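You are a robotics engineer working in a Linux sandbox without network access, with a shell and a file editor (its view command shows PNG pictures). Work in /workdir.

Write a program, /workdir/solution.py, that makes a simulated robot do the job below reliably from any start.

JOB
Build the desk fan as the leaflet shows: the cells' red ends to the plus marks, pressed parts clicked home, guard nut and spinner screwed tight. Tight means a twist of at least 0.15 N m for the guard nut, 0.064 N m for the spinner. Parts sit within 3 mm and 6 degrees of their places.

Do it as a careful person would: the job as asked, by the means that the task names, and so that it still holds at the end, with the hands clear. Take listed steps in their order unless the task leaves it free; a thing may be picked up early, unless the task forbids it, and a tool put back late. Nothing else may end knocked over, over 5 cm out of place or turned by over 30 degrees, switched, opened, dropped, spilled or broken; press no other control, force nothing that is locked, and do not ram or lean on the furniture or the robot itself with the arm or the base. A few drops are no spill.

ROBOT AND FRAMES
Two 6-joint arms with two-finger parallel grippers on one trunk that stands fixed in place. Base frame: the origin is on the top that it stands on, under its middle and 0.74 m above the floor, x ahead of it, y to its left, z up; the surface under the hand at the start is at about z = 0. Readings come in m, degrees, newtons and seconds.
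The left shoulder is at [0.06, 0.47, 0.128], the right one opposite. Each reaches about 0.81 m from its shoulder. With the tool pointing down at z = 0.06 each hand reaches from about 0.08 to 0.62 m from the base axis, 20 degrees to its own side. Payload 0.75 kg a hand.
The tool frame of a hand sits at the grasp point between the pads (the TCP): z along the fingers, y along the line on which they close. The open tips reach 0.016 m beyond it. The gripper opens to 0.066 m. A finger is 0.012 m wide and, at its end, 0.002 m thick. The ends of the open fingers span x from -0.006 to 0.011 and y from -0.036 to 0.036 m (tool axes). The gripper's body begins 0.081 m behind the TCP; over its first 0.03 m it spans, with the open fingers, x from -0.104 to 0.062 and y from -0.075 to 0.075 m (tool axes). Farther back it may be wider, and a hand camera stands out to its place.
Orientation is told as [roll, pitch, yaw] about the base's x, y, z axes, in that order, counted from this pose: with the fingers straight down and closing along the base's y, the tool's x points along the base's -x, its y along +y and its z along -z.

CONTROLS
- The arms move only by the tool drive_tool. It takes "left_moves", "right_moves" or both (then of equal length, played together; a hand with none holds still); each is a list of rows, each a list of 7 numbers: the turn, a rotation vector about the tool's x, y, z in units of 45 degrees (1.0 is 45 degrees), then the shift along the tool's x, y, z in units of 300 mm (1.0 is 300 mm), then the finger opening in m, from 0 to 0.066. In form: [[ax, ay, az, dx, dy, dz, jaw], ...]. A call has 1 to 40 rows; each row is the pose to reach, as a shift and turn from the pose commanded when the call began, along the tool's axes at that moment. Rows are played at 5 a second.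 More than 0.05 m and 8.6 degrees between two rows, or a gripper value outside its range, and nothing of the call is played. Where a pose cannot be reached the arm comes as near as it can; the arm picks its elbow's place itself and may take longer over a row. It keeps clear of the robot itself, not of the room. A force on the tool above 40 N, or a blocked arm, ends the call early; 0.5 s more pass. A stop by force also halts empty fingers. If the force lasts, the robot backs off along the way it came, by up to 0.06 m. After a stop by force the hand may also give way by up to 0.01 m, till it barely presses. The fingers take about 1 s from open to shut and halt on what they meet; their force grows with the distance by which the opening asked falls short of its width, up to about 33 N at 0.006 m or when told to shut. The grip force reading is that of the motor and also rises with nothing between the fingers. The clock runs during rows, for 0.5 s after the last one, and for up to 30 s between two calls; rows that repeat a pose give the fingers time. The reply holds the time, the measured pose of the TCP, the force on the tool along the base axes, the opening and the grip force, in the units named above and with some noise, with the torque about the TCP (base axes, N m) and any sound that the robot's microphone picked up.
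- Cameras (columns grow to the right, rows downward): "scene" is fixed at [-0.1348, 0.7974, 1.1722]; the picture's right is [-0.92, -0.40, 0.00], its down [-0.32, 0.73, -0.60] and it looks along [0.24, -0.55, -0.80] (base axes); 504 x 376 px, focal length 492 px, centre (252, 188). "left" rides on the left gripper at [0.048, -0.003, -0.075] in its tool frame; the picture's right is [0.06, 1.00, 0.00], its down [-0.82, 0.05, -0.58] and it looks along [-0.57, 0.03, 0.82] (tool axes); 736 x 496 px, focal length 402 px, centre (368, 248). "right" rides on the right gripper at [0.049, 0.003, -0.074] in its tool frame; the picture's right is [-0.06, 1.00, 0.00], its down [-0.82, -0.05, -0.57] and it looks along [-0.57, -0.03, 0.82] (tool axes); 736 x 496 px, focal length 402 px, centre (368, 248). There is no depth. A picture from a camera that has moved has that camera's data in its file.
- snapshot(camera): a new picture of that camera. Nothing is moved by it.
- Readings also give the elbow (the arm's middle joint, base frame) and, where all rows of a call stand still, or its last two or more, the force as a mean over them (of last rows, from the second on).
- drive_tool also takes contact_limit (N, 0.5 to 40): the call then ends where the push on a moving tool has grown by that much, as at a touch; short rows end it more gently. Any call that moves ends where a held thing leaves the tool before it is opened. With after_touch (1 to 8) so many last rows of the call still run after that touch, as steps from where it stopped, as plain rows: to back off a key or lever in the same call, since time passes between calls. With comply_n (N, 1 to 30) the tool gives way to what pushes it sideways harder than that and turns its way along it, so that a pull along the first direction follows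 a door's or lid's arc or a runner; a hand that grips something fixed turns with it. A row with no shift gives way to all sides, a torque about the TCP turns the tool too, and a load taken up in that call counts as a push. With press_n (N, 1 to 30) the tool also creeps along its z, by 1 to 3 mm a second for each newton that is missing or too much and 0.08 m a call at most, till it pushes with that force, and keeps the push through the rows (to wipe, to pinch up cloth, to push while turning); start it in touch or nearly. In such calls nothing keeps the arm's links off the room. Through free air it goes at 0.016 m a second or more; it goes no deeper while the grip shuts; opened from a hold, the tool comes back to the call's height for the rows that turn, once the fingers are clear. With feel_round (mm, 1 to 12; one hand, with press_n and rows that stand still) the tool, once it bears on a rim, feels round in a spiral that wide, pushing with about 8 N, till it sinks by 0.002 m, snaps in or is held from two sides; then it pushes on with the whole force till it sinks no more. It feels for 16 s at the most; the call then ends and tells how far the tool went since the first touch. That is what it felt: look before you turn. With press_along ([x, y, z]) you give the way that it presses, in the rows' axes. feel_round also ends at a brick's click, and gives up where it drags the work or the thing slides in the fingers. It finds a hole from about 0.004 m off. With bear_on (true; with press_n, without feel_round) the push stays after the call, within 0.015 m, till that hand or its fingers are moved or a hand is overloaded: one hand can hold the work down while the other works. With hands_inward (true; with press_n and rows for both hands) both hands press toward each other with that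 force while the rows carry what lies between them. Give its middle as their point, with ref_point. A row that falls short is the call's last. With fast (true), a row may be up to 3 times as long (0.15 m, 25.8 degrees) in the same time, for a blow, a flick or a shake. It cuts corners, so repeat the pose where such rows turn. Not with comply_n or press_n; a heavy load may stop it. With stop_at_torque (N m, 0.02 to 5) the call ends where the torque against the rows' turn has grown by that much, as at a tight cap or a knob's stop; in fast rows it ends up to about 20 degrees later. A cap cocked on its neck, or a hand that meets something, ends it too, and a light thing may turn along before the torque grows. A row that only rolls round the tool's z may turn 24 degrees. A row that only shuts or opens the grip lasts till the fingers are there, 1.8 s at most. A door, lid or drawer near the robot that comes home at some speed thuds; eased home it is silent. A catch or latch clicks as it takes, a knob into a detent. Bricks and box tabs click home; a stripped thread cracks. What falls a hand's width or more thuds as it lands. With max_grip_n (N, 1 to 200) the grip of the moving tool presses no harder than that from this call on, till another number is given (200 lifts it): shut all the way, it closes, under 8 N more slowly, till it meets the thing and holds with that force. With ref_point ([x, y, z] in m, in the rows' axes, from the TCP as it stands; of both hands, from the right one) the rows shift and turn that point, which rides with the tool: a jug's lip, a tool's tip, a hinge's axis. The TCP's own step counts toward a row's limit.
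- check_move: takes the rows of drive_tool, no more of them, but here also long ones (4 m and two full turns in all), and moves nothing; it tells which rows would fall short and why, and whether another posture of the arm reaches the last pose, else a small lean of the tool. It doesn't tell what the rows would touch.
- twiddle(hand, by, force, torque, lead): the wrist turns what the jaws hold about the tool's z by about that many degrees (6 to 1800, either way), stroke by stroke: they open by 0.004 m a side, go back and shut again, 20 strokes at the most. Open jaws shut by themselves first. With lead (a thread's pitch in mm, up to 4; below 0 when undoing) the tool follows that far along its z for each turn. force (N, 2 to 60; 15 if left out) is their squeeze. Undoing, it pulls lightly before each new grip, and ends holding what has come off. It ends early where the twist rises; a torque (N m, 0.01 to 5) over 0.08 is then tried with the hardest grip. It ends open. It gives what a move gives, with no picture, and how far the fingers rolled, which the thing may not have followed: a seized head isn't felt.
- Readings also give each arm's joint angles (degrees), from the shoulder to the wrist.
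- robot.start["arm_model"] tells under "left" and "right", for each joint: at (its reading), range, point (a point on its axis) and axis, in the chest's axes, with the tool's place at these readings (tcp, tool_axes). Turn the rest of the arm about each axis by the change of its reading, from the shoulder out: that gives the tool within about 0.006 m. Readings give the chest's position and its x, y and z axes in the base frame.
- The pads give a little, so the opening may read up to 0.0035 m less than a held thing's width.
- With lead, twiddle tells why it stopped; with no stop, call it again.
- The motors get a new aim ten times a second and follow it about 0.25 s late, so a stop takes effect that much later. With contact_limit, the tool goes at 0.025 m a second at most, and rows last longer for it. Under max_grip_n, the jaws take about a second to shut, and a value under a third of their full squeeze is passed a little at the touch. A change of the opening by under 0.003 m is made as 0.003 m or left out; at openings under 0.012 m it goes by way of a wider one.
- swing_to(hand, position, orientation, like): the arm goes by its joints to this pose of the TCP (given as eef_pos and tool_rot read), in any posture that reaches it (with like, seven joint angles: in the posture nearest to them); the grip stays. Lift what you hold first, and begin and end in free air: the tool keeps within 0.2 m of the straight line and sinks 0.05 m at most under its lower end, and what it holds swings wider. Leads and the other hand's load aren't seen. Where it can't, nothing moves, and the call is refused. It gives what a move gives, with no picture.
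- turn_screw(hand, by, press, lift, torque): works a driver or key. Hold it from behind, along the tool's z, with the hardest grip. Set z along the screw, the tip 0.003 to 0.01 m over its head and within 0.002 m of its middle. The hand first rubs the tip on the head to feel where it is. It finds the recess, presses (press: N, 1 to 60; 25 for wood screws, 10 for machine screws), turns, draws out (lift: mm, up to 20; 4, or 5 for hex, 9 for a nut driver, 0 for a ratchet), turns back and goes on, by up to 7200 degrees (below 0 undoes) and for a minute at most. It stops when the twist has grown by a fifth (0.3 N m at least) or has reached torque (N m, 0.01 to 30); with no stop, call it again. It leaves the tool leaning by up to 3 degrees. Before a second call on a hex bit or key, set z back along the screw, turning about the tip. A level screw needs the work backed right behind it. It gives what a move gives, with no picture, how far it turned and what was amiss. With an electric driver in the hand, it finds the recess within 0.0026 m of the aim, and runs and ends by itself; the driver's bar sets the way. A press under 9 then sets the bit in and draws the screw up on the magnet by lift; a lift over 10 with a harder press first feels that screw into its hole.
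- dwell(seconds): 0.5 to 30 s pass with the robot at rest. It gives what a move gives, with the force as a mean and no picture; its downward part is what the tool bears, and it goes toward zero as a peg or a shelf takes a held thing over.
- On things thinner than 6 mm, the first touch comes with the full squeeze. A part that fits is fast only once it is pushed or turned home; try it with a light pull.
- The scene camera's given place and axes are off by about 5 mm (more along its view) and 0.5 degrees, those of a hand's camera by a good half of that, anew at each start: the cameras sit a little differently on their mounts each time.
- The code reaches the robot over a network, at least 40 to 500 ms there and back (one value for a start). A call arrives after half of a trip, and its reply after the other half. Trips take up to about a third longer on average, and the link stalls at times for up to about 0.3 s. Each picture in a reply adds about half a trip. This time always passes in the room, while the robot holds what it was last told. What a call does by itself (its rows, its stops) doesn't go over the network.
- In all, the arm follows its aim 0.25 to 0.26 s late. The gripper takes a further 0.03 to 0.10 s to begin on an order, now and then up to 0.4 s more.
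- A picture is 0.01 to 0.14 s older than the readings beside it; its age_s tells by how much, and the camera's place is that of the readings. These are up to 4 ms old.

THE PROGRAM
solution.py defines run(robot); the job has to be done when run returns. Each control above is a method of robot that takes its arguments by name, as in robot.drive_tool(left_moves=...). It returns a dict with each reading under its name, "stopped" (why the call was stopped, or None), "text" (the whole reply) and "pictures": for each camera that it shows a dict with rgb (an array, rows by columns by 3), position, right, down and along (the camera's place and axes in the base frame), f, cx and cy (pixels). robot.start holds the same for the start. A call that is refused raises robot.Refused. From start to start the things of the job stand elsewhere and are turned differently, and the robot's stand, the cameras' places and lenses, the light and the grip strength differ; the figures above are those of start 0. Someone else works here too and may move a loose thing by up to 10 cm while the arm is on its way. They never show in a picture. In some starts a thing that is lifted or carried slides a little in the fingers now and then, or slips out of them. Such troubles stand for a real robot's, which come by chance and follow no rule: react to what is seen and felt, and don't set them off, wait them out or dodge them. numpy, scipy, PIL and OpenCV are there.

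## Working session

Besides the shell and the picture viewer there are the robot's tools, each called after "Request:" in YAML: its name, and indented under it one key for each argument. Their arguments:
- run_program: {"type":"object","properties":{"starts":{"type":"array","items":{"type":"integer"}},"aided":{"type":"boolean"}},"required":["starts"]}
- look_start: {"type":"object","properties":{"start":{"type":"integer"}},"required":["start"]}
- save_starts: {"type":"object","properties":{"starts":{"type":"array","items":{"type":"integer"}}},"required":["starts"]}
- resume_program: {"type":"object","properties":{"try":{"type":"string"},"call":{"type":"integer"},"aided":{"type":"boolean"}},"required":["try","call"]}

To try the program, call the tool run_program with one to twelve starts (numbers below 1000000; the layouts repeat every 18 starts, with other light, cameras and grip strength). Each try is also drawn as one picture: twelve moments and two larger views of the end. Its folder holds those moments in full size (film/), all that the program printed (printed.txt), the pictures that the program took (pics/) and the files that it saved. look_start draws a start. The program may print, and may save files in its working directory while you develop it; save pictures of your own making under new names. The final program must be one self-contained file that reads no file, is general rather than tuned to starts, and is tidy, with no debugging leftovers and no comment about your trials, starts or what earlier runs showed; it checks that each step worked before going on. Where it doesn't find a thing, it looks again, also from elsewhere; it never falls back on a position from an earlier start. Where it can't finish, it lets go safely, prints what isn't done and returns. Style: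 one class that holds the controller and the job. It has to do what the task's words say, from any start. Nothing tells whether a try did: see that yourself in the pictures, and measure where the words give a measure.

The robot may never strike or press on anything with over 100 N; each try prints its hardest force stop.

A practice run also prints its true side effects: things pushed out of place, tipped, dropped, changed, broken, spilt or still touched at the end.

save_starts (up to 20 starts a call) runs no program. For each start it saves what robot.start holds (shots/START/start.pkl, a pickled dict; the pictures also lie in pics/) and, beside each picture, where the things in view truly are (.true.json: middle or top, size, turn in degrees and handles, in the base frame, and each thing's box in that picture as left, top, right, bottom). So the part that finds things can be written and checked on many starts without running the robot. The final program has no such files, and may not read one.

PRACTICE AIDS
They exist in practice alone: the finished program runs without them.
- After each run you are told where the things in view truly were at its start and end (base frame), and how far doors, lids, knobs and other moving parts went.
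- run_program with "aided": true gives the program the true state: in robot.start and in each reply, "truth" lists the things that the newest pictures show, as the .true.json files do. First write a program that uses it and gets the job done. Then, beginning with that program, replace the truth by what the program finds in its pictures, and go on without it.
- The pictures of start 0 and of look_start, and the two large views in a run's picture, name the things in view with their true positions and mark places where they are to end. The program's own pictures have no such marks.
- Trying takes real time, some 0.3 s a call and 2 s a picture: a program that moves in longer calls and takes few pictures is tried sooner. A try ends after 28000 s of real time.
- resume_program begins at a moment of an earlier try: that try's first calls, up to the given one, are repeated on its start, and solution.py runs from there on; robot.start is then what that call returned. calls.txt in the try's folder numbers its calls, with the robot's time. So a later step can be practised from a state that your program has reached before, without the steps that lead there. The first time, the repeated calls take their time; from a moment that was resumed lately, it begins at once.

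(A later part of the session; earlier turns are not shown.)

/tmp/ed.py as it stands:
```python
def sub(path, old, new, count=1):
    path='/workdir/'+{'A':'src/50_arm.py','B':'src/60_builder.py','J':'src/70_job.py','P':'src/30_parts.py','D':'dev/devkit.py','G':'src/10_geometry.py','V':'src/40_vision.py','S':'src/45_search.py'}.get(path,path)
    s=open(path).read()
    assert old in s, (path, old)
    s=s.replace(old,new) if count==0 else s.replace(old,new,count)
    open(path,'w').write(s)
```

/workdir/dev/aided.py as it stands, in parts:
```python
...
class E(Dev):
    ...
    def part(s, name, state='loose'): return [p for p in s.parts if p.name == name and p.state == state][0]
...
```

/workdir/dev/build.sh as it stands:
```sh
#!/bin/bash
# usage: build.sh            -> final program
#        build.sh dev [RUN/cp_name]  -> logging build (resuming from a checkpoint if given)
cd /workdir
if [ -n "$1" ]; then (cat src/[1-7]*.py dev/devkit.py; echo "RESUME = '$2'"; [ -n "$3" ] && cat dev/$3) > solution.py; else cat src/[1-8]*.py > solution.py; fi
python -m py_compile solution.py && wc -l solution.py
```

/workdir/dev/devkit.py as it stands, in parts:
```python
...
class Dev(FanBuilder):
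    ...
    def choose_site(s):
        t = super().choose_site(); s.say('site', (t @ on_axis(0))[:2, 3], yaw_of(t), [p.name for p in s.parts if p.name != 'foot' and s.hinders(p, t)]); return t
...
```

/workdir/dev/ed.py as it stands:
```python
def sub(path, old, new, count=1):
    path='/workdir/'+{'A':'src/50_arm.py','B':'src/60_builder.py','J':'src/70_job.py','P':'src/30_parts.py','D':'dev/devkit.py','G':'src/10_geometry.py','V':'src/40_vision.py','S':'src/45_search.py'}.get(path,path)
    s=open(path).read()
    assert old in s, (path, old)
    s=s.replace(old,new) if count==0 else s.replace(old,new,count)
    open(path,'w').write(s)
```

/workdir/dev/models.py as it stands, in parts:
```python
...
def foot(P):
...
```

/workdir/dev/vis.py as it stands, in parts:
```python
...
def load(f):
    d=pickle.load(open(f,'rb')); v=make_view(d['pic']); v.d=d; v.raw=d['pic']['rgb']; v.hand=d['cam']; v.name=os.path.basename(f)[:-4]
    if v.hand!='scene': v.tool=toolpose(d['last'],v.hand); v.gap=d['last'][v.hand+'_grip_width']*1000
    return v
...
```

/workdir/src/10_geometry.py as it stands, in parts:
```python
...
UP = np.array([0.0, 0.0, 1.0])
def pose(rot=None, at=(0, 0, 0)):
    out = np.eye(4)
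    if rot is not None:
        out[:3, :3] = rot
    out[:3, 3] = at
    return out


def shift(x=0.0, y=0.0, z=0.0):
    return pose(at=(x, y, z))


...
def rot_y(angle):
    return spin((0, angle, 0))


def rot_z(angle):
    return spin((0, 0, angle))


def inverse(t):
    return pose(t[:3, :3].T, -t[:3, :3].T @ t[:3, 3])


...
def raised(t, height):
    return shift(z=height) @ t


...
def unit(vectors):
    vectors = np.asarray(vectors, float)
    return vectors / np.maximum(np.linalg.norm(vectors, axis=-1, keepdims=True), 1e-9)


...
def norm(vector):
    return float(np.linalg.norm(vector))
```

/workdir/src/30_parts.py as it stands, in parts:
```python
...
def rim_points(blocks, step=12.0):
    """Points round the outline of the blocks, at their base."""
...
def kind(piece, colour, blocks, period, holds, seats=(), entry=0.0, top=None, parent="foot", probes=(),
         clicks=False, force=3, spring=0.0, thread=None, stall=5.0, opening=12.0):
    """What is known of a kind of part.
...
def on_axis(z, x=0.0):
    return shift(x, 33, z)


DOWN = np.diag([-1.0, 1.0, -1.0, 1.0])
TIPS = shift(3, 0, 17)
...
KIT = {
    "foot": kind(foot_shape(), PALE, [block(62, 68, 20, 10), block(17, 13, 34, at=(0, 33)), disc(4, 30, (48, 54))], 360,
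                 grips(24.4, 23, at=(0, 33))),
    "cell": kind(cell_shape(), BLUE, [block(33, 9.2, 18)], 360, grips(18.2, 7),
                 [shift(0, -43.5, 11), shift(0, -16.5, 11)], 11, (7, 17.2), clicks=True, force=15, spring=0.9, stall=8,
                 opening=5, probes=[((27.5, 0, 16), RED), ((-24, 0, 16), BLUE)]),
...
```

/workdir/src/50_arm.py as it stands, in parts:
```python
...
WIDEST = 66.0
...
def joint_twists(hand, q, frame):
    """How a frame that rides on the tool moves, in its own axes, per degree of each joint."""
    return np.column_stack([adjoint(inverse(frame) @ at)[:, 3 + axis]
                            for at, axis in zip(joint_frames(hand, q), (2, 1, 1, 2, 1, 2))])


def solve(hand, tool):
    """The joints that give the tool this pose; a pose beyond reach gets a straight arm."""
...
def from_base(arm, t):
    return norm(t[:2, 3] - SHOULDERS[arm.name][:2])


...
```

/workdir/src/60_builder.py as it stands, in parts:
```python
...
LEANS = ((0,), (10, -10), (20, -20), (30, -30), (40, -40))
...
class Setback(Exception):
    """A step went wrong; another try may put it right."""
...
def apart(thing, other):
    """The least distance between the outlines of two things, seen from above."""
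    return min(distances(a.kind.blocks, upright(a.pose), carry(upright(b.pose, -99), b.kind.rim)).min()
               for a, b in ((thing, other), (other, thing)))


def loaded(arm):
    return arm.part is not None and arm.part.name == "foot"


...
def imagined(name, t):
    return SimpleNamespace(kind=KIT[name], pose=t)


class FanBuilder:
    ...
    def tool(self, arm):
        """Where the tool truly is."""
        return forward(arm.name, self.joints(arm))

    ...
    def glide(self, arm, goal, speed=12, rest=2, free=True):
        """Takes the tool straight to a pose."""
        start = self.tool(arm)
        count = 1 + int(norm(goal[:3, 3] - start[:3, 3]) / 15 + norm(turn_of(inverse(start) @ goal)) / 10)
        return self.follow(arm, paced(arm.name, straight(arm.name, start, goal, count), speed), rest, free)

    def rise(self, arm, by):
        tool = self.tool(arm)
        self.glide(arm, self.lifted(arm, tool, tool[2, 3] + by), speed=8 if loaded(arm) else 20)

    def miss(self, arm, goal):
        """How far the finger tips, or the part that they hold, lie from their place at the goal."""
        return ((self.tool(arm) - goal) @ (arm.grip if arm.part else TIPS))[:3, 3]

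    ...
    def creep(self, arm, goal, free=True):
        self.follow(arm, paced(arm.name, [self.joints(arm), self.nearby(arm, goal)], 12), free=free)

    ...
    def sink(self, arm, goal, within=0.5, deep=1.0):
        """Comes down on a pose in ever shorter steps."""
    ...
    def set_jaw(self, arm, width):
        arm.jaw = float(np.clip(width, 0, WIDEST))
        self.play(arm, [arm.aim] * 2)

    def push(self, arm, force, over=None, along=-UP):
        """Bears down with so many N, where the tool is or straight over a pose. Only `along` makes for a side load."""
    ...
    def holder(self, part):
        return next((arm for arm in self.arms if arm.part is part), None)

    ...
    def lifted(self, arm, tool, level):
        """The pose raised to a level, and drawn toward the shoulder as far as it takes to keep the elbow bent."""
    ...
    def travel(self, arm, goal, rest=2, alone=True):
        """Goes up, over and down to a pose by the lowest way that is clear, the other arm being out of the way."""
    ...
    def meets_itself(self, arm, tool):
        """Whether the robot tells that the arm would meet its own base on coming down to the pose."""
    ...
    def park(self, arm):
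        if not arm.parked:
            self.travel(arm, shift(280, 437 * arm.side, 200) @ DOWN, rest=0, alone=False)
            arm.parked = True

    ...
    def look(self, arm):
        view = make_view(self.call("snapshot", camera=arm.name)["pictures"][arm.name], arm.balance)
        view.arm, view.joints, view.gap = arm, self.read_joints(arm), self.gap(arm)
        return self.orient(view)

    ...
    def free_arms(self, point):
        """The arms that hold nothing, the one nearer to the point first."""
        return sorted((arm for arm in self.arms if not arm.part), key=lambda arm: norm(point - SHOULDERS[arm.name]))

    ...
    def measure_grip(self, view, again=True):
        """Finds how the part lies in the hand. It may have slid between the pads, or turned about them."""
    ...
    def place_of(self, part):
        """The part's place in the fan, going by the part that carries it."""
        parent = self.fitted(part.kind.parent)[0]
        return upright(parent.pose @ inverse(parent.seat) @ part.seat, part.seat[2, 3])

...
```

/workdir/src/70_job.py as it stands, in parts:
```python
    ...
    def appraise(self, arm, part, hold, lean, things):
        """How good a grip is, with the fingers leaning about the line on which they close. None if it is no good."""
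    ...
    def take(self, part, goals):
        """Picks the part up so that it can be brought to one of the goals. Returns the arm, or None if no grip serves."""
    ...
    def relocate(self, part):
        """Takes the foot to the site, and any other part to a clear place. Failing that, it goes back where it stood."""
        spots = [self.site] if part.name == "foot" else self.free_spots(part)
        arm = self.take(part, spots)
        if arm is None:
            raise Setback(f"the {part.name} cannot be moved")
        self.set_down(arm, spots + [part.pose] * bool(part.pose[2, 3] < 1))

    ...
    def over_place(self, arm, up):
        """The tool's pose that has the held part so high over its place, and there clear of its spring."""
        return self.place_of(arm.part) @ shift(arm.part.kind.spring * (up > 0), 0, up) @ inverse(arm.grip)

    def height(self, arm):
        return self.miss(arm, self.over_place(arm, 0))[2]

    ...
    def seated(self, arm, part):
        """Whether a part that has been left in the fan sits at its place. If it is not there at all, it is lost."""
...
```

```bash
cd /workdir/dev; cat > e1.py <<'EOF'
from ed import sub
# 1 no side load
sub('B','''    def push(self, arm, force, over=None, along=-UP):
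        """Bears down with so many N, where the tool is or straight over a pose. Only `along` makes for a side load."""''',
'''    def push(self, arm, force, over=None):
        """Bears down with so many N, where the tool is or straight over a pose, and with no side load."""''')
sub('B','levers = along @ joint_twists(arm.name, q, shift(*(goal @ TIPS)[:3, 3]))[:3] * np.degrees(1) / 1000',
        'levers = -joint_twists(arm.name, q, shift(*(goal @ TIPS)[:3, 3]))[2] * np.degrees(1) / 1000')
sub('J','''            along = -UP - 0.35 * (sort.spring > 0 and force > 3) * self.place_of(arm.part)[:3, 0]
''','')
sub('J','self.over_place(arm, 0.5 * (force == 3)), along):','self.over_place(arm, 0.5 * (force == 3))):')
sub('D','def push(s, arm, force, over=None, along=-UP):\n        r = super().push(arm, force, over, along)','def push(s, arm, force, over=None):\n        r = super().push(arm, force, over)')
# 2 perch
sub('P','clicks=False, force=3, spring=0.0, thread=None, stall=5.0, opening=12.0):','clicks=False, force=3, spring=0.0, thread=None, stall=5.0, perch=0.0, opening=12.0, lean=40):')
sub('P','''    top: the gap and the height of fingers that press on it; probes: telling places and their colours;
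    force: the hardest push in N that it gets while it is held; spring: how far a spring at its -x end has to give;
    thread: its pitch and the twist in N m that it is tightened to; opening: how far the fingers open to leave it."""''',
'''    perch: how far over its seat it rests till it clicks; top: the gap, height and yaw of fingers that press on it;
    force: the hardest push in N that it gets while it is held; spring: how far a spring at its -x end has to give;
    thread: its pitch and the twist in N m that it is tightened to; opening: how far the fingers open to leave it;
    lean: how far they may lean while they fit it; probes: telling places and their colours."""''')
sub('P','''spring=spring, thread=thread, stall=stall, opening=opening, turns=range(0, 360, period or 20),
                           count=max(len(seats), 1), height=blocks[:, 5].max(), radius=radius,
                           core=blocks[0, 2:4].min(), rim=rim_points(blocks))''',
'''spring=spring, thread=thread, stall=stall, perch=perch, opening=opening, lean=lean,
                           turns=range(0, 360, period or 20), count=max(len(seats), 1), height=blocks[:, 5].max(),
                           radius=radius, core=blocks[0, 2:4].min(), rim=rim_points(blocks))''')
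sub('P','''11, (7, 17.2), clicks=True, force=15, spring=0.9, stall=8,
                 opening=5, probes''','''11, (40, 18, 90), clicks=True, force=11, spring=0.9, stall=8,
                 perch=4.5, opening=5, lean=10, probes''')
for a in ['(20, 18)','(4, 13.7)','(4, 21.3)','(38, 44.4)','(38, 2.7)','(28, 10.5)','(16, 19.7)','(4, 16)','(20, 35.3)','(10, 9.9)']:
    sub('P',', '+a+',',', '+a[:-1]+', 0),')
sub('P','clicks=True, stall=5.5)','clicks=True, stall=5.5, perch=2.2)')
sub('J','if not home and (sort.spring or self.height(arm) > sort.stall):','if not home and self.height(arm) > sort.stall:')
sub('J','else 2.2 * (sort.name == "clip" and not home)','else sort.perch * (not home)')
sub('J','''norm(miss[3:5]) < 3.5
''','''norm(miss[3:5]) < 3.5 + 2 * part.rise * part.kind.clicks
''')
sub('J','''            top = raised(self.place_of(part), part.rise + part.kind.top[1] + up)
''','''            top = raised(self.place_of(part), part.kind.top[1] + up) @ rot_z(part.kind.top[2])
''')
sub('J','''        self.sink(arm, tool(arm, 3))
        self.creep(arm, tool(arm, -0.5), free=False)''','''        self.sink(arm, tool(arm, 3 + 1.5 * part.rise))
        self.creep(arm, tool(arm, part.rise - 0.5), free=False)''')
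sub('J','''        self.push(arm, 0)
        self.rise(arm, 30)

    def stances''','''        self.push(arm, 0)
        self.rise(arm, 30)
        part.rise = 0.0

    def stances''')
# 3, 4
sub('J','''        if part.seat is not None:
            if not self.holder(part) and self.seated(self.free_arms(goal[:3, 3])[0], part):
                self.fan.append(part)
                return
            self.relocate(part)
        arm = self.take(part, [goal])
        if arm is None:
            self.relocate(part)
            raise Setback(f"the {name} has to be gripped anew")
''','''        if not self.holder(part) and part.seat is not None and self.seated(self.free_arms(goal[:3, 3])[0], part):
            self.fan.append(part)
            return
        if self.holder(part) or part.seat is not None or not self.take(part, [goal]):
            self.relocate(part)
        arm = self.take(part, [goal])
        if arm is None:
            raise Setback(f"no grip takes the {name} to its place")
''')
sub('J','grasp = raised(hold.tips, 5 * abs(np.sin(np.radians(lean)))) @ rot_y(lean) @ inverse(TIPS)',
        'grasp = raised(hold.tips, hold.lift * abs(np.sin(np.radians(lean)))) @ rot_y(lean) @ inverse(TIPS)')
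sub('P','''def grips(width, z, yaws=(0, 180), at=(0, 0), cost=0.0):
    """Ways to hold a part: how wide it is there, and where the middle of the finger tips lies."""
    return [SimpleNamespace(width=width, tips=shift(*at, z) @ rot_z(yaw) @ DOWN, cost=cost) for yaw in yaws]''',
'''def grips(width, z, yaws=(0, 180), at=(0, 0), cost=0.0, lift=5.0):
    """Ways to hold a part: how wide it is there, where the middle of the finger tips lies, and how it rises as they lean."""
    return [SimpleNamespace(width=width, tips=shift(*at, z) @ rot_z(yaw) @ DOWN, cost=cost, lift=lift) for yaw in yaws]''')
sub('P','grips(18.2, 7),','grips(18.2, 7, lift=-3),')
sub('J','''        for leans in LEANS:
            plans = [self.appraise(arm, part, hold, lean, things)
                     for arm in self.free_arms(part.pose[:3, 3]) for hold in part.kind.grips for lean in leans]
''','''        for most in range(0, 1 + (part.kind.lean if any(goal[2, 3] > 1 for goal in goals) else 40), 10):
            plans = [self.appraise(arm, part, hold, lean, things)
                     for arm in self.free_arms(part.pose[:3, 3]) for hold in part.kind.grips for lean in {most, -most}]
''')
sub('B','LEANS = ((0,), (10, -10), (20, -20), (30, -30), (40, -40))\n','')
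sub('J','not self.meets_itself(plan.arm, part.pose @ plan.grasp)):','not self.meets_itself(plan.arm, part.pose @ plan.grasp, plan.gap)):')
sub('B','''    def meets_itself(self, arm, tool):
        """Whether the robot tells that the arm would meet its own base on coming down to the pose."""
        if from_base(arm, tool) > 240:
            return False
        self.park(arm)
''','''    def meets_itself(self, arm, tool, gap):
        """Whether the robot tells that the hand, so far open, would meet its own base on coming down to the pose."""
        if from_base(arm, tool) > NEAR_BASE:
            return False
        self.park(arm)
        if arm.jaw != gap:
            self.set_jaw(arm, gap)
            self.park(arm)
''')
sub('J','''        arm.jaw = WIDEST
        self.travel(arm, self.lifted(arm, tool, tool[2, 3] + 60))''','''        arm.jaw = WIDEST if from_base(arm, tool) > NEAR_BASE else plan.gap
        self.travel(arm, self.lifted(arm, tool, tool[2, 3] + 60))''')
sub('D','def meets_itself(s, arm, tool):\n        r = super().meets_itself(arm, tool)','def meets_itself(s, arm, tool, gap):\n        r = super().meets_itself(arm, tool, gap)')
# 5
sub('B','''# With a straighter elbow, the shoulder's friction under the weight of the foot reads as an overload.
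LOADED_ELBOW = 66.0
''','''NEAR_BASE = 240.0
# Farther from the shoulder than this the foot is too heavy to lift; with a straighter elbow, friction reads as an overload.
LIFTING_REACH, LOADED_ELBOW = 535.0, 55.0
''')
sub('B','bend = min(solve(arm.name, tool)[2] - 1, LOADED_ELBOW if loaded(arm) else 50) if carrying else 0','bend = min(solve(arm.name, tool)[2] - 1, LOADED_ELBOW) if carrying else 0')
sub('B','self.sightings, self.tried, self.site, self.last_seen, self.clicks, self.sweeps = [], [], None, None, 0, 0',
        'self.sightings, self.tried, self.lane = [], [], []\n        self.site, self.last_seen, self.clicks, self.sweeps = None, None, 0, 0')
sub('J','''        self.rise(arm, 35)
        self.measure_grip(self.look(arm), again=False)''','''        if loaded(arm) and self.lane:
            self.glide(arm, shift(*(self.lane[-1] - self.lane[0])[:2, 3], 1) @ self.tool(arm), speed=8, free=False)
        self.rise(arm, 35)
        self.measure_grip(self.look(arm), again=False)''')
sub('J','''        """Whether a part would lie under the foot, or too near the guards when its turn comes."""
        guard, names = imagined("back guard", site @ on_axis(0)), list(KIT)
''','''        """Whether a part would lie in the foot's way or under it, or too near the guards when its turn comes."""
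        guard, names = imagined("back guard", site @ on_axis(0)), list(KIT)
        if any(apart(thing, imagined("foot", t)) < 8 + margin for t in self.lane[1:]):
            return True
''')
sub('J','''    def place_foot(self):''','''    def find_lane(self, foot):
        """The poses through which the foot slides toward the site for as long as it is too far out to be lifted."""
        lane, step = [foot.pose], shift(*10 * unit(((self.site - foot.pose) @ on_axis(0))[:3, 3]))
        while (min(from_base(arm, lane[-1] @ on_axis(0)) for arm in self.arms) > LIFTING_REACH and len(lane) < 20
               and all(apart(imagined("foot", step @ lane[-1]), fixture) > 4 for fixture in self.fixtures)):
            lane.append(step @ lane[-1])
        return lane * (len(lane) > 1)

    def place_foot(self):''')
sub('J','''            self.site = self.choose_site()
''','''            self.site = self.choose_site()
        self.lane = self.find_lane(foot)
''')
sub('J','''        foot.seat = np.eye(4)
''','''        foot.seat, self.lane = np.eye(4), []
''')
EOF
python e1.py; cd ..; dev/build.sh dev; cat src/40_vision.py
```

```text
2282 solution.py
# ---------------------------------------------------------------- pictures
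# A view is a picture with its lens and the pose of its camera (x right, y down, z along).
# A body is a shape with a pose; `free` says whether a fit may move it.

def body(piece, t, free=True, seen=True, grow=-0.15):
    return SimpleNamespace(shape=piece, pose=t, free=free, seen=seen, grow=grow)


def make_view(picture, balance=(1, 1, 1)):
    """The view in a picture, its colours multiplied by the white balance. Blown highlights stay white."""
    axes = np.column_stack([picture["right"], picture["down"], picture["along"]])
    camera = pose(Rotation.from_matrix(axes).as_matrix(), 1000 * np.asarray(picture["position"]))
    raw = cv2.GaussianBlur(np.asarray(picture["rgb"], np.float32), (0, 0), 0.6)
    image = raw * np.float32(balance)
    image = np.minimum(image + ramp(raw, 235, 252) * (image.max(2, keepdims=True) - image), 255)
    return SimpleNamespace(image=image, focal=picture["f"], pose=camera, read=camera.copy(), free=True, mask=None,
                           centre=np.array([picture["cx"], picture["cy"]]) - 0.5, responses={}, classes=None)


def colour_scores(rgb):
    """How well each colour class, along a new last axis, suits the pixels: 0 to 1."""
    r, g, b = (np.log(rgb[..., k] + 12.0) for k in range(3))
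    top = rgb.max(-1)
    green = np.minimum(g - r, 1.6 * (g - b) + 0.04)
    spread = np.maximum(np.maximum(r, g), b) - np.minimum(np.minimum(r, g), b)
    plain = ramp(spread, 0.42, 0.25) * ramp(green, 0.22, 0.10)
    return np.stack([np.ones_like(top),
                     plain * ramp(top, 35, 60),
                     np.maximum(plain * ramp(top, 170, 120), ramp(top, 70, 45) * ramp(green, 0.5, 0.25)),
                     ramp(b - g, 0.15, 0.3) * ramp(b - r, 0.25, 0.45),
                     ramp(r - g, 0.4, 0.65) * ramp(g - b, 0.4, 0.25),
                     ramp(b - r, 0.2, 0.4) * ramp(np.abs(b - g - 0.03), 0.22, 0.12),
                     np.maximum(ramp(r - g, 0.12, 0.3), ramp(rgb[..., 0], 235, 250)) * ramp(g - b, 0.2, 0.4),
                     ramp(green, 0.10, 0.22)], -1)


def project(view, points):
    local = carry(inverse(view.pose), points)
    return view.focal * local[..., :2] / np.maximum(local[..., 2:], 1.0) + view.centre


def cast(view, pixels, z=0.0):
    """Where the rays through the pixels meet the level z."""
    pixels = np.asarray(pixels, float)
    rays = np.concatenate([(pixels - view.centre) / view.focal, np.ones_like(pixels[..., :1])], -1)
    rays = rays @ view.pose[:3, :3].T
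    return view.pose[:3, 3] + rays * ((z - view.pose[2, 3]) / np.minimum(rays[..., 2:], -0.05))


def visible_edges(view, item, others, most=500, border=3):
    """The body's edge samples that the view should show, with where they lie in the picture."""
    to_camera = inverse(view.pose) @ item.pose
    eye = inverse(to_camera)[:3, 3]
    rows = np.vstack([item.shape.edges, limb_samples(item.shape.limbs, eye)])
    sight = unit(eye - rows[:, :3])
    facing = np.c_[(rows[:, 6:9] * sight).sum(1), (rows[:, 9:12] * sight).sum(1)]
    contour = (facing[:, 0] > 0) != (facing[:, 1] > 0)
    local = carry(to_camera, rows[:, :3])
    pixels = view.focal * local[:, :2] / np.maximum(local[:, 2:], 1.0) + view.centre
    size = np.array(view.image.shape[1::-1])
    keep = contour | ((facing.min(1) > 0.08) & (rows[:, 12] > 0))
    keep &= (local[:, 2] > 15) & (pixels > border).all(1) & (pixels < size - 1 - border).all(1)
    keep &= np.abs((rows[:, 3:6] * sight).sum(1)) < 0.96
    index = np.flatnonzero(keep)
    if view.mask is not None and border >= 0:
        index = index[view.mask[pixels[index, 1].astype(int), pixels[index, 0].astype(int)] == 0]
    if len(index) > 2 * most:
        index = index[np.linspace(0, len(index) - 1, 2 * most).astype(int)]
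    index = index[~hidden(item.shape, rows[index, :3] + 0.3 * sight[index], eye)]
    for other in others:
        if other is not item and len(index):
            to_other = inverse(other.pose) @ item.pose
            points = carry(to_other, rows[index, :3] + 0.3 * sight[index])
            index = index[~hidden(other.shape, points, carry(to_other, eye), other.grow)]
    if len(index) > most:
        index = index[np.linspace(0, len(index) - 1, most).astype(int)]
    rows, local = rows[index], local[index]
    across = np.cross(local, rows[:, 3:6] @ to_camera[:3, :3].T)
    outward = ((rows[:, 6:9] + rows[:, 9:12]) @ to_camera[:3, :3].T * across).sum(1)
    normals = unit(across[:, :2]) * np.where(outward < 0, -1, 1)[:, None]
    return SimpleNamespace(points=rows[:, :3], pixels=pixels[index], normals=normals, contour=contour[index],
                           colours=rows[:, 13].astype(int), index=index)


def edge_candidates(view, samples, reach, best=4):
    """For each sample the steps in colour near it: their offsets along its normal and their worth."""
    step = 0.5 if reach <= 6 else 1.0
    side = int(round(2 / step))
    offsets = np.arange(-reach - 3, reach + 3.01, step)
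    tangents = samples.normals[:, ::-1] * (1, -1)
    grid = (samples.pixels[:, None] + offsets[:, None] * samples.normals[:, None]).astype(np.float32)
    strip = sum(cv2.remap(view.image, grid + (k * tangents[:, None]).astype(np.float32), None, cv2.INTER_LINEAR,
                          borderMode=cv2.BORDER_REPLICATE) for k in (-2, -1, 0, 1, 2)) / 5
    gap = int(round(1 / step))
    before, after = np.roll(strip, gap, 1), np.roll(strip, -gap, 1)
    slope = np.linalg.norm(after - before, axis=2)
    strength = slope / np.sqrt((before + after).mean(2) / 200 + 0.25)
    left, right = np.roll(slope, 1, 1), np.roll(slope, -1, 1)
    peak = (slope > left) & (slope >= right) & (np.abs(offsets) <= reach)
    fine = offsets + step * 0.5 * (left - right) / np.minimum(left + right - 2 * slope, -1e-6)
    suits = np.take_along_axis(colour_scores(strip), samples.colours[:, None, None], 2)[..., 0]
    inside, outside = np.roll(suits, side, 1), np.roll(suits, -side, 1)
    plain = (samples.colours == ANY)[:, None]
    fitting = np.where(samples.contour[:, None] & ~plain, inside * (1 - 0.5 * outside), 0.6 * inside * outside)
    worth = peak * fitting * ramp(strength, 4, 10) * (0.3 + 0.7 * ramp(strength, 8, 45))
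    order = np.argsort(-worth, axis=1)[:, :best]
    return np.take_along_axis(np.where(peak, fine, 0), order, 1), np.take_along_axis(worth, order, 1)


def measure(view, item, others, reach, most=500):
    samples = visible_edges(view, item, others, most)
    if len(samples.points) < 4:
        return None
    offsets, samples.worth = edge_candidates(view, samples, reach)
    samples.targets = (samples.pixels * samples.normals).sum(1)[:, None] + offsets
    samples.view, samples.body = view, item
    return samples


def misfit(samples, blur):
    """Each sample's distance in pixels to the edge it most likely belongs to, and its weight."""
    pixels = project(samples.view, carry(samples.body.pose, samples.points))
    gaps = samples.targets - (pixels * samples.normals).sum(1)[:, None]
    likely = samples.worth * np.exp(-0.5 * (gaps / blur) ** 2)
    sharp = likely ** 2
    return (sharp * gaps).sum(1) / (sharp.sum(1) + 1e-12), likely.max(1) / (likely.max(1) + 0.25)


def sensitivities(samples):
    """How the samples move in the picture with small twists of their body and of the camera."""
    view = samples.view
    to_camera = inverse(view.pose) @ samples.body.pose
    local = carry(to_camera, samples.points)
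    depth = local[:, 2:]
    pull = view.focal / depth * np.c_[samples.normals, -(samples.normals * local[:, :2]).sum(1) / depth[:, 0]]
    own = pull @ to_camera[:3, :3]
    return (np.c_[own, np.radians(np.cross(samples.points, own))],
            -np.c_[pull, np.radians(np.cross(local, pull))])


def tie(first, second, expected, sigmas, about=None):
    """A belief that `second`, seen from `first` (None: the base), has the expected pose.

    The six sigmas hold in the frame `about`, which is given in the axes of `second`."""
    return SimpleNamespace(first=first, second=second, expected=expected, sigmas=np.asarray(sigmas, float),
                           about=np.eye(4) if about is None else about)


def fit(pairs, ties, others=(), reaches=(12, 6, 3), most=500):
    """Moves the free views and bodies until the edges of each (view, body) pair match the picture.

    Each pair's quality, the share of its samples that lie on an edge, comes back in a list."""
    nodes = [n for pair in pairs for n in pair] + [n for t in ties for n in (t.first, t.second) if n is not None]
    free = list({id(n): n for n in nodes if n.free}.values())
    slot = {id(n): slice(6 * k, 6 * k + 6) for k, n in enumerate(free)}
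    others = list({id(b): b for b in [b for _, b in pairs] + list(others)}.values())
    found = []
    for reach in reaches:
        found = [measure(view, item, others, reach, most) for view, item in pairs]
        for blur in np.maximum(reach * np.array([0.7, 0.55, 0.4, 0.3, 0.24, 0.2]), 0.6):
            matrix, vector = 1e-4 * np.eye(6 * len(free)), np.zeros(6 * len(free))
            terms = []
            for samples in filter(None, found):
                gaps, weights = misfit(samples, blur)
                scale = np.sqrt(weights) / (1.0 + 1.5 * blur)
                terms.append((gaps, scale, zip((samples.body, samples.view), sensitivities(samples))))
            for t in ties:
                between = (t.second.pose if t.first is None else inverse(t.first.pose) @ t.second.pose) @ t.about
                slopes = ((t.second, adjoint(inverse(t.about))), (t.first, -adjoint(inverse(between))))
                terms.append((-twist_of(inverse(t.expected @ t.about) @ between), 1 / t.sigmas, slopes))
            for gaps, scale, slopes in terms:
                rows = np.zeros((len(gaps), len(vector)))
                for node, slope in slopes:
                    if id(node) in slot:
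                        rows[:, slot[id(node)]] += slope * scale[:, None]
                matrix += rows.T @ rows
                vector += rows.T @ (gaps * scale)
            change = np.linalg.solve(matrix, vector)
            for node in free:
                node.pose = node.pose @ from_twist(change[slot[id(node)]])
    for node in free:
        node.doubt = np.linalg.inv(matrix)[slot[id(node)], slot[id(node)]]
    return [quality(samples) for samples in found]


def quality(samples):
    if samples is None:
        return SimpleNamespace(share=0.0, outline=0.0, count=0, samples=None)
    weights = misfit(samples, 1.0)[1] > 0.3
    return SimpleNamespace(share=weights.mean(), count=len(weights), samples=samples,
                           outline=(weights & samples.contour).sum() / max(samples.contour.sum(), 1))


def edge_responses(view, colour, scale):
    """A coarse map, for each of 16 directions, of where that colour ends toward that direction."""
    if (colour, scale) not in view.responses:
        small = cv2.resize(view.image, None, fx=1 / scale, fy=1 / scale, interpolation=cv2.INTER_AREA)
        level = colour_scores(small)[..., colour].astype(np.float32)
        if colour == PALE:
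            level = level * (0.4 + 0.6 * small.mean(2) / 200)
        slopes = [cv2.Sobel(level, cv2.CV_32F, *order) / 4 for order in ((1, 0), (0, 1))]
        size, heading = np.hypot(*slopes), np.arctan2(-slopes[1], -slopes[0])
        size = ramp(size, 0.04, 0.35)
        if view.mask is not None:
            size = size * (cv2.resize(view.mask, small.shape[1::-1], interpolation=cv2.INTER_AREA) == 0)
        maps = [size * np.maximum(np.cos(heading - k * np.pi / 8), 0) ** 6 for k in range(16)]
        view.responses[colour, scale] = np.stack([
            cv2.GaussianBlur(cv2.dilate(np.uint8(255 * m), np.ones((3, 3))), (0, 0), 0.8) for m in maps])
    return view.responses[colour, scale]


def best_shift(view, item, others, reach, scale=2, most=120):
    """The shift in pixels that lays the body's contours best on the picture, and how well."""
    samples = visible_edges(view, item, others, 4 * most)
    index = np.flatnonzero(samples.contour & (samples.colours != ANY))
    if len(index) < 12:
        return np.zeros(2), 0.0
    index = index[np.linspace(0, len(index) - 1, min(most, len(index))).astype(int)]
    span = int(np.ceil(reach / scale))
    total = np.zeros((2 * span + 1, 2 * span + 1), np.float32)
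    for k in index:
        heading = int(np.round(np.arctan2(*samples.normals[k, ::-1]) * 8 / np.pi)) % 16
        level = edge_responses(view, samples.colours[k], scale)[heading]
        x, y = ((samples.pixels[k] + 0.5) / scale).astype(int)
        x0, y0 = max(x - span, 0), max(y - span, 0)
        patch = level[y0:y + span + 1, x0:x + span + 1]
        total[y0 - y + span:, x0 - x + span:][:patch.shape[0], :patch.shape[1]] += patch
    row, column = np.unravel_index(total.argmax(), total.shape)
    return (np.array([column, row]) - span) * float(scale), float(total.max()) / 255 / len(index)
```

```bash
cd /workdir; cat src/45_search.py; cat dev/off.py
```

```text
# ---------------------------------------------------------------- searching

WORK_AREA = np.array([(-50, -522), (690, 522)])


def classes_of(view):
    """Each pixel's colour class. What is neither mat nor coloured counts as pale."""
    if view.classes is None:
        scores = colour_scores(view.image)
        scores[..., [ANY, DARK]], scores[..., PALE] = 0, 0.45
        view.classes = scores.argmax(2).astype(np.uint8)
        mat = (view.classes == MAT) & (view.mask == 0)
        view.level = np.median(view.image[..., 1][mat]) if mat.any() else 100.0
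    return view.classes


def pixels_in_view(view, points):
    """The rows and columns of the points, and which of them the view shows."""
    columns, rows = np.round(project(view, points)).astype(int).T
    height, width = view.mask.shape
    shown = (rows >= 0) & (rows < height) & (columns >= 0) & (columns < width)
    shown &= (points - view.pose[:3, 3]) @ view.pose[:3, 2] > 15
    at = np.where(shown, rows, 0), np.where(shown, columns, 0)
    return at, shown & (view.mask[at] == 0)


def cover(view, things, margin=3):
    """The pixels that the things may hide."""
    mask = np.zeros(view.mask.shape, np.uint8)
    for thing in things:
        for bound in thing.kind.blocks:
            rim = rim_points([bound])
            points = carry(thing.pose, np.vstack([rim, rim + UP * bound[5]]))
            points = points[(points - view.pose[:3, 3]) @ view.pose[:3, 2] > 15]
            if len(points) > 2:
                corners = np.round(np.clip(project(view, points), -5000, 5000)).astype(np.int32)
                cv2.fillConvexPoly(mask, cv2.convexHull(corners), 1)
    return cv2.dilate(mask, np.ones((2 * margin + 1, 2 * margin + 1)))


def seeds(view, colour, known):
    """The middles of the patches of a colour that nothing known explains: (pixel, radius), the widest first."""
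    classes = classes_of(view)
    patches = classes == colour
    if colour == PALE:
        _, holes, stats, _ = cv2.connectedComponentsWithStats(np.uint8(~patches & (view.mask == 0)), connectivity=4)
        patches = patches | (stats[holes, cv2.CC_STAT_AREA] < 900 * (view.focal / view.pose[2, 3]) ** 2)
    patches = np.uint8(patches & (view.mask == 0) & (cover(view, known) == 0))
    depth = cv2.distanceTransform(np.pad(patches, 1), cv2.DIST_L2, 5)[1:-1, 1:-1]
    rows, columns = np.nonzero((depth > 3) & (depth == cv2.dilate(depth, np.ones((7, 7)))))
    found = []
    for k in np.argsort(-depth[rows, columns]):
        pixel = np.array([columns[k], rows[k]])
        if all(norm(pixel - other) > 1.2 * radius + 3 for other, radius in found):
            found.append((pixel, depth[rows[k], columns[k]]))
    return found


def mat_round(view, point, radius):
    """The share of a circle round the point on which the mat shows."""
    at, shown = pixels_in_view(view, point + rim_points(np.array([disc(radius, 0)]), radius / 6))
    return ((classes_of(view)[at] == MAT) & shown).sum() / max(shown.sum(), 8)


def shows_probes(view, sort, t):
    """Whether the telling places of a part at this pose have their colours."""
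    for point, colour in sort.probes:
        at, shown = pixels_in_view(view, carry(t, point + rim_points(np.array([disc(2, 0)]), 2)))
        seen, bright = classes_of(view)[at], view.image[at].max(1) / view.level
        right = {DARK: (seen == PALE) & (bright < 1.25), PALE: (seen == PALE) & (bright > 1.0)}.get(colour, seen == colour)
        if shown.all() and right.mean() < 0.25:
            return False
    return True


def free_standing(view, samples):
    """The share of the contour that has the mat, or something as dark, right beside it."""
    beside = (samples.pixels + 4 * samples.normals)[samples.contour]
    columns, rows = np.clip(np.round(beside).astype(int), 0, np.array(view.mask.shape[::-1]) - 1).T
    return np.mean((classes_of(view)[rows, columns] == MAT) | (view.image[rows, columns].max(1) < view.level))


def slide(view, item, others, reach):
    """Shifts a body over the mat, by so many pixels at most, to where it matches the picture best."""
    middle = carry(item.pose, item.shape.middle)
    pixels, worth = best_shift(view, item, others, reach)
    item.pose = shift(*cast(view, project(view, middle) + pixels, middle[2]) - middle) @ item.pose
    return worth


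def settle(view, sort, item, others):
    """Fits a part that stands on the mat. Its pose comes back as the camera's reading has it."""
    level = item.pose[2, 3]
    ties = [tie(None, item, upright(item.pose, level), (40, 40, 0.3, 0.1, 0.1, 30 if sort.period else 0.1)),
            tie(None, view, view.read, view.sigmas)]
    found = fit([(view, item)], ties, others, (10, 6, 3) if view.sigmas[3:].max() < 1 else (16, 12, 8, 5, 3))[0]
    found.kind, found.pose = sort, upright(view.read @ inverse(view.pose) @ item.pose, level)
    found.good = (found.count > 25 and found.share > 0.5 and found.outline > 0.7
                  and shows_probes(view, sort, item.pose))
    found.score = found.good * (found.share + found.outline - 1.1)
    found.sighting = sighting(found.samples) if found.good and found.share > 0.6 and found.count > 60 else None
    view.pose = view.read.copy()
    return found


def try_kind(view, sort, point, scale, others):
    """The best fit of a kind of part near a point, or None. The view has `scale` pixels to a mm there."""
    starts = []
    for yaw in np.arange(0, sort.period or 1, 15):
        item = body(sort.shape, shift(*point[:2]) @ rot_z(yaw))
        starts.append((slide(view, item, others, scale * (8 + sort.radius - 0.8 * sort.core)), item))
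    starts.sort(key=lambda start: -start[0])
    least = max(0.3 if sort.period else 0.65, 0.7 * starts[0][0])
    fits = [settle(view, sort, item, others) for worth, item in starts[:4 if sort.period == 360 else 2] if worth > least]
    fits = [f for f in fits if f.good and shown_share(view, f) > 0.6 and free_standing(view, f.samples) > 0.4]
    return max(fits, key=lambda found: found.score, default=None)


def shown_share(view, thing):
    return pixels_in_view(view, carry(thing.pose, thing.kind.shape.edges[::5, :3]))[1].mean()


def mat_beside(view, t):
    """How much mat shows along the two sides of a cell: none if it lies in its cradle."""
    at, shown = pixels_in_view(view, carry(t, [(x, y, 4) for x in (-15, -5, 5, 15) for y in (-14, 14)]))
    return ((classes_of(view)[at] == MAT) & shown).sum() / max(shown.sum(), 1)


def hunt(view, names, known):
    """The parts of the named kinds that the view shows, beside those that are known."""
    finds = []
    for colour in {PALE if KIT[name].colour == DARK else KIT[name].colour for name in names}:
        for pixel, radius in seeds(view, colour, known):
            others = [body(thing.kind.shape, thing.pose, free=False, grow=1.5) for thing in known + finds]
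            if finds and cover(view, finds)[pixel[1], pixel[0]]:
                continue
            fits = []
            for name in names:
                sort = KIT[name]
                point = cast(view, pixel, min(sort.blocks[0, 5] / 2, 20))
                scale = view.focal / carry(inverse(view.pose), point)[2]
                if ((PALE if sort.colour == DARK else sort.colour) == colour and scale > 0.6
                        and 0.55 * sort.core - 1 < radius / scale < 1.4 * sort.core + 3
                        and (WORK_AREA[0] < point[:2]).all() and (point[:2] < WORK_AREA[1]).all()
                        and mat_round(view, point, 1.1 * sort.radius + 6) > 0.4):
                    fits.append(try_kind(view, sort, point, scale, others))
            if any(fits):
                finds.append(max(filter(None, fits), key=lambda found: found.score))
    return finds


# ---------------------------------------------------------------- the mat
# A grid notes where bare mat has been seen, and where something that is not a part has covered it.

CELL = 3.0
GRID = np.stack(np.meshgrid(np.arange(0, 720, CELL), np.arange(-561, 561, CELL), 0.0, indexing="ij"), -1)[:, :, 0]


def read_mat(view, known):
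    """The cells that the view shows bare, and those that it shows covered by something unknown."""
    at, shown = pixels_in_view(view, GRID.reshape(-1, 3))
    shown &= np.linalg.norm(GRID.reshape(-1, 3) - view.pose[:3, 3], axis=1) < 650
    shown &= cover(view, known, 5)[at] == 0
    mat = classes_of(view)[at] == MAT
    return (shown & mat).reshape(GRID.shape[:2]), (shown & ~mat).reshape(GRID.shape[:2])


def wedge(front, right, left):
    """The planes round the leaflet's stand, whose face leans back from its front edge."""
    return np.array([[-0.81, 0, 0.59, 0.81 * front], [0, 1, 0, -left], [0, -1, 0, right], [0, 0, 1, -270]])


def find_leaflet(covered):
    """The front, right and left bounds of the one large thing at the far side, or None."""
    middle = (GRID[..., 0] > 330) & (GRID[..., 0] < 680) & (np.abs(GRID[..., 1]) < 420)
    whole = cv2.morphologyEx(np.uint8(covered & middle), cv2.MORPH_CLOSE, np.ones((15, 15)))
    cells = GRID[cv2.morphologyEx(whole, cv2.MORPH_OPEN, np.ones((21, 21))) > 0]
    if len(cells) < 1500:
        return None
    cells = cells[cells[:, 0] < cells[:, 0].min() + 60]
    return cells[:, 0].min(), cells[:, 1].min(), cells[:, 1].max()


def find_fixtures(covered):
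    """The low things on the mat that are no parts."""
    count, labels, stats, _ = cv2.connectedComponentsWithStats(cv2.morphologyEx(np.uint8(covered), cv2.MORPH_OPEN, np.ones((5, 5))))
    fixtures = []
    for label in range(1, count):
        middle, size, angle = cv2.minAreaRect(GRID[labels == label][:, :2].astype(np.float32))
        if max(size) < 130:
            bounds = np.array([block(*(np.array(size) + CELL) / 2, 12)])
            sort = SimpleNamespace(blocks=bounds, rim=rim_points(bounds))
            fixtures.append(SimpleNamespace(kind=sort, pose=shift(*middle) @ rot_z(angle)))
    return fixtures


from nv import *
for _f in sorted(glob.glob('/workdir/src/[67]*.py')): pass
exec(compile(open('/workdir/src/60_builder.py').read()+open('/workdir/src/70_job.py').read(),'job','exec'))
def offline(run,name):
    s=object.__new__(FanBuilder); vars(s).update(cp(run,name)); s.tried=[]
    for p in s.parts: p.kind=KIT[p.name]
    return s
```

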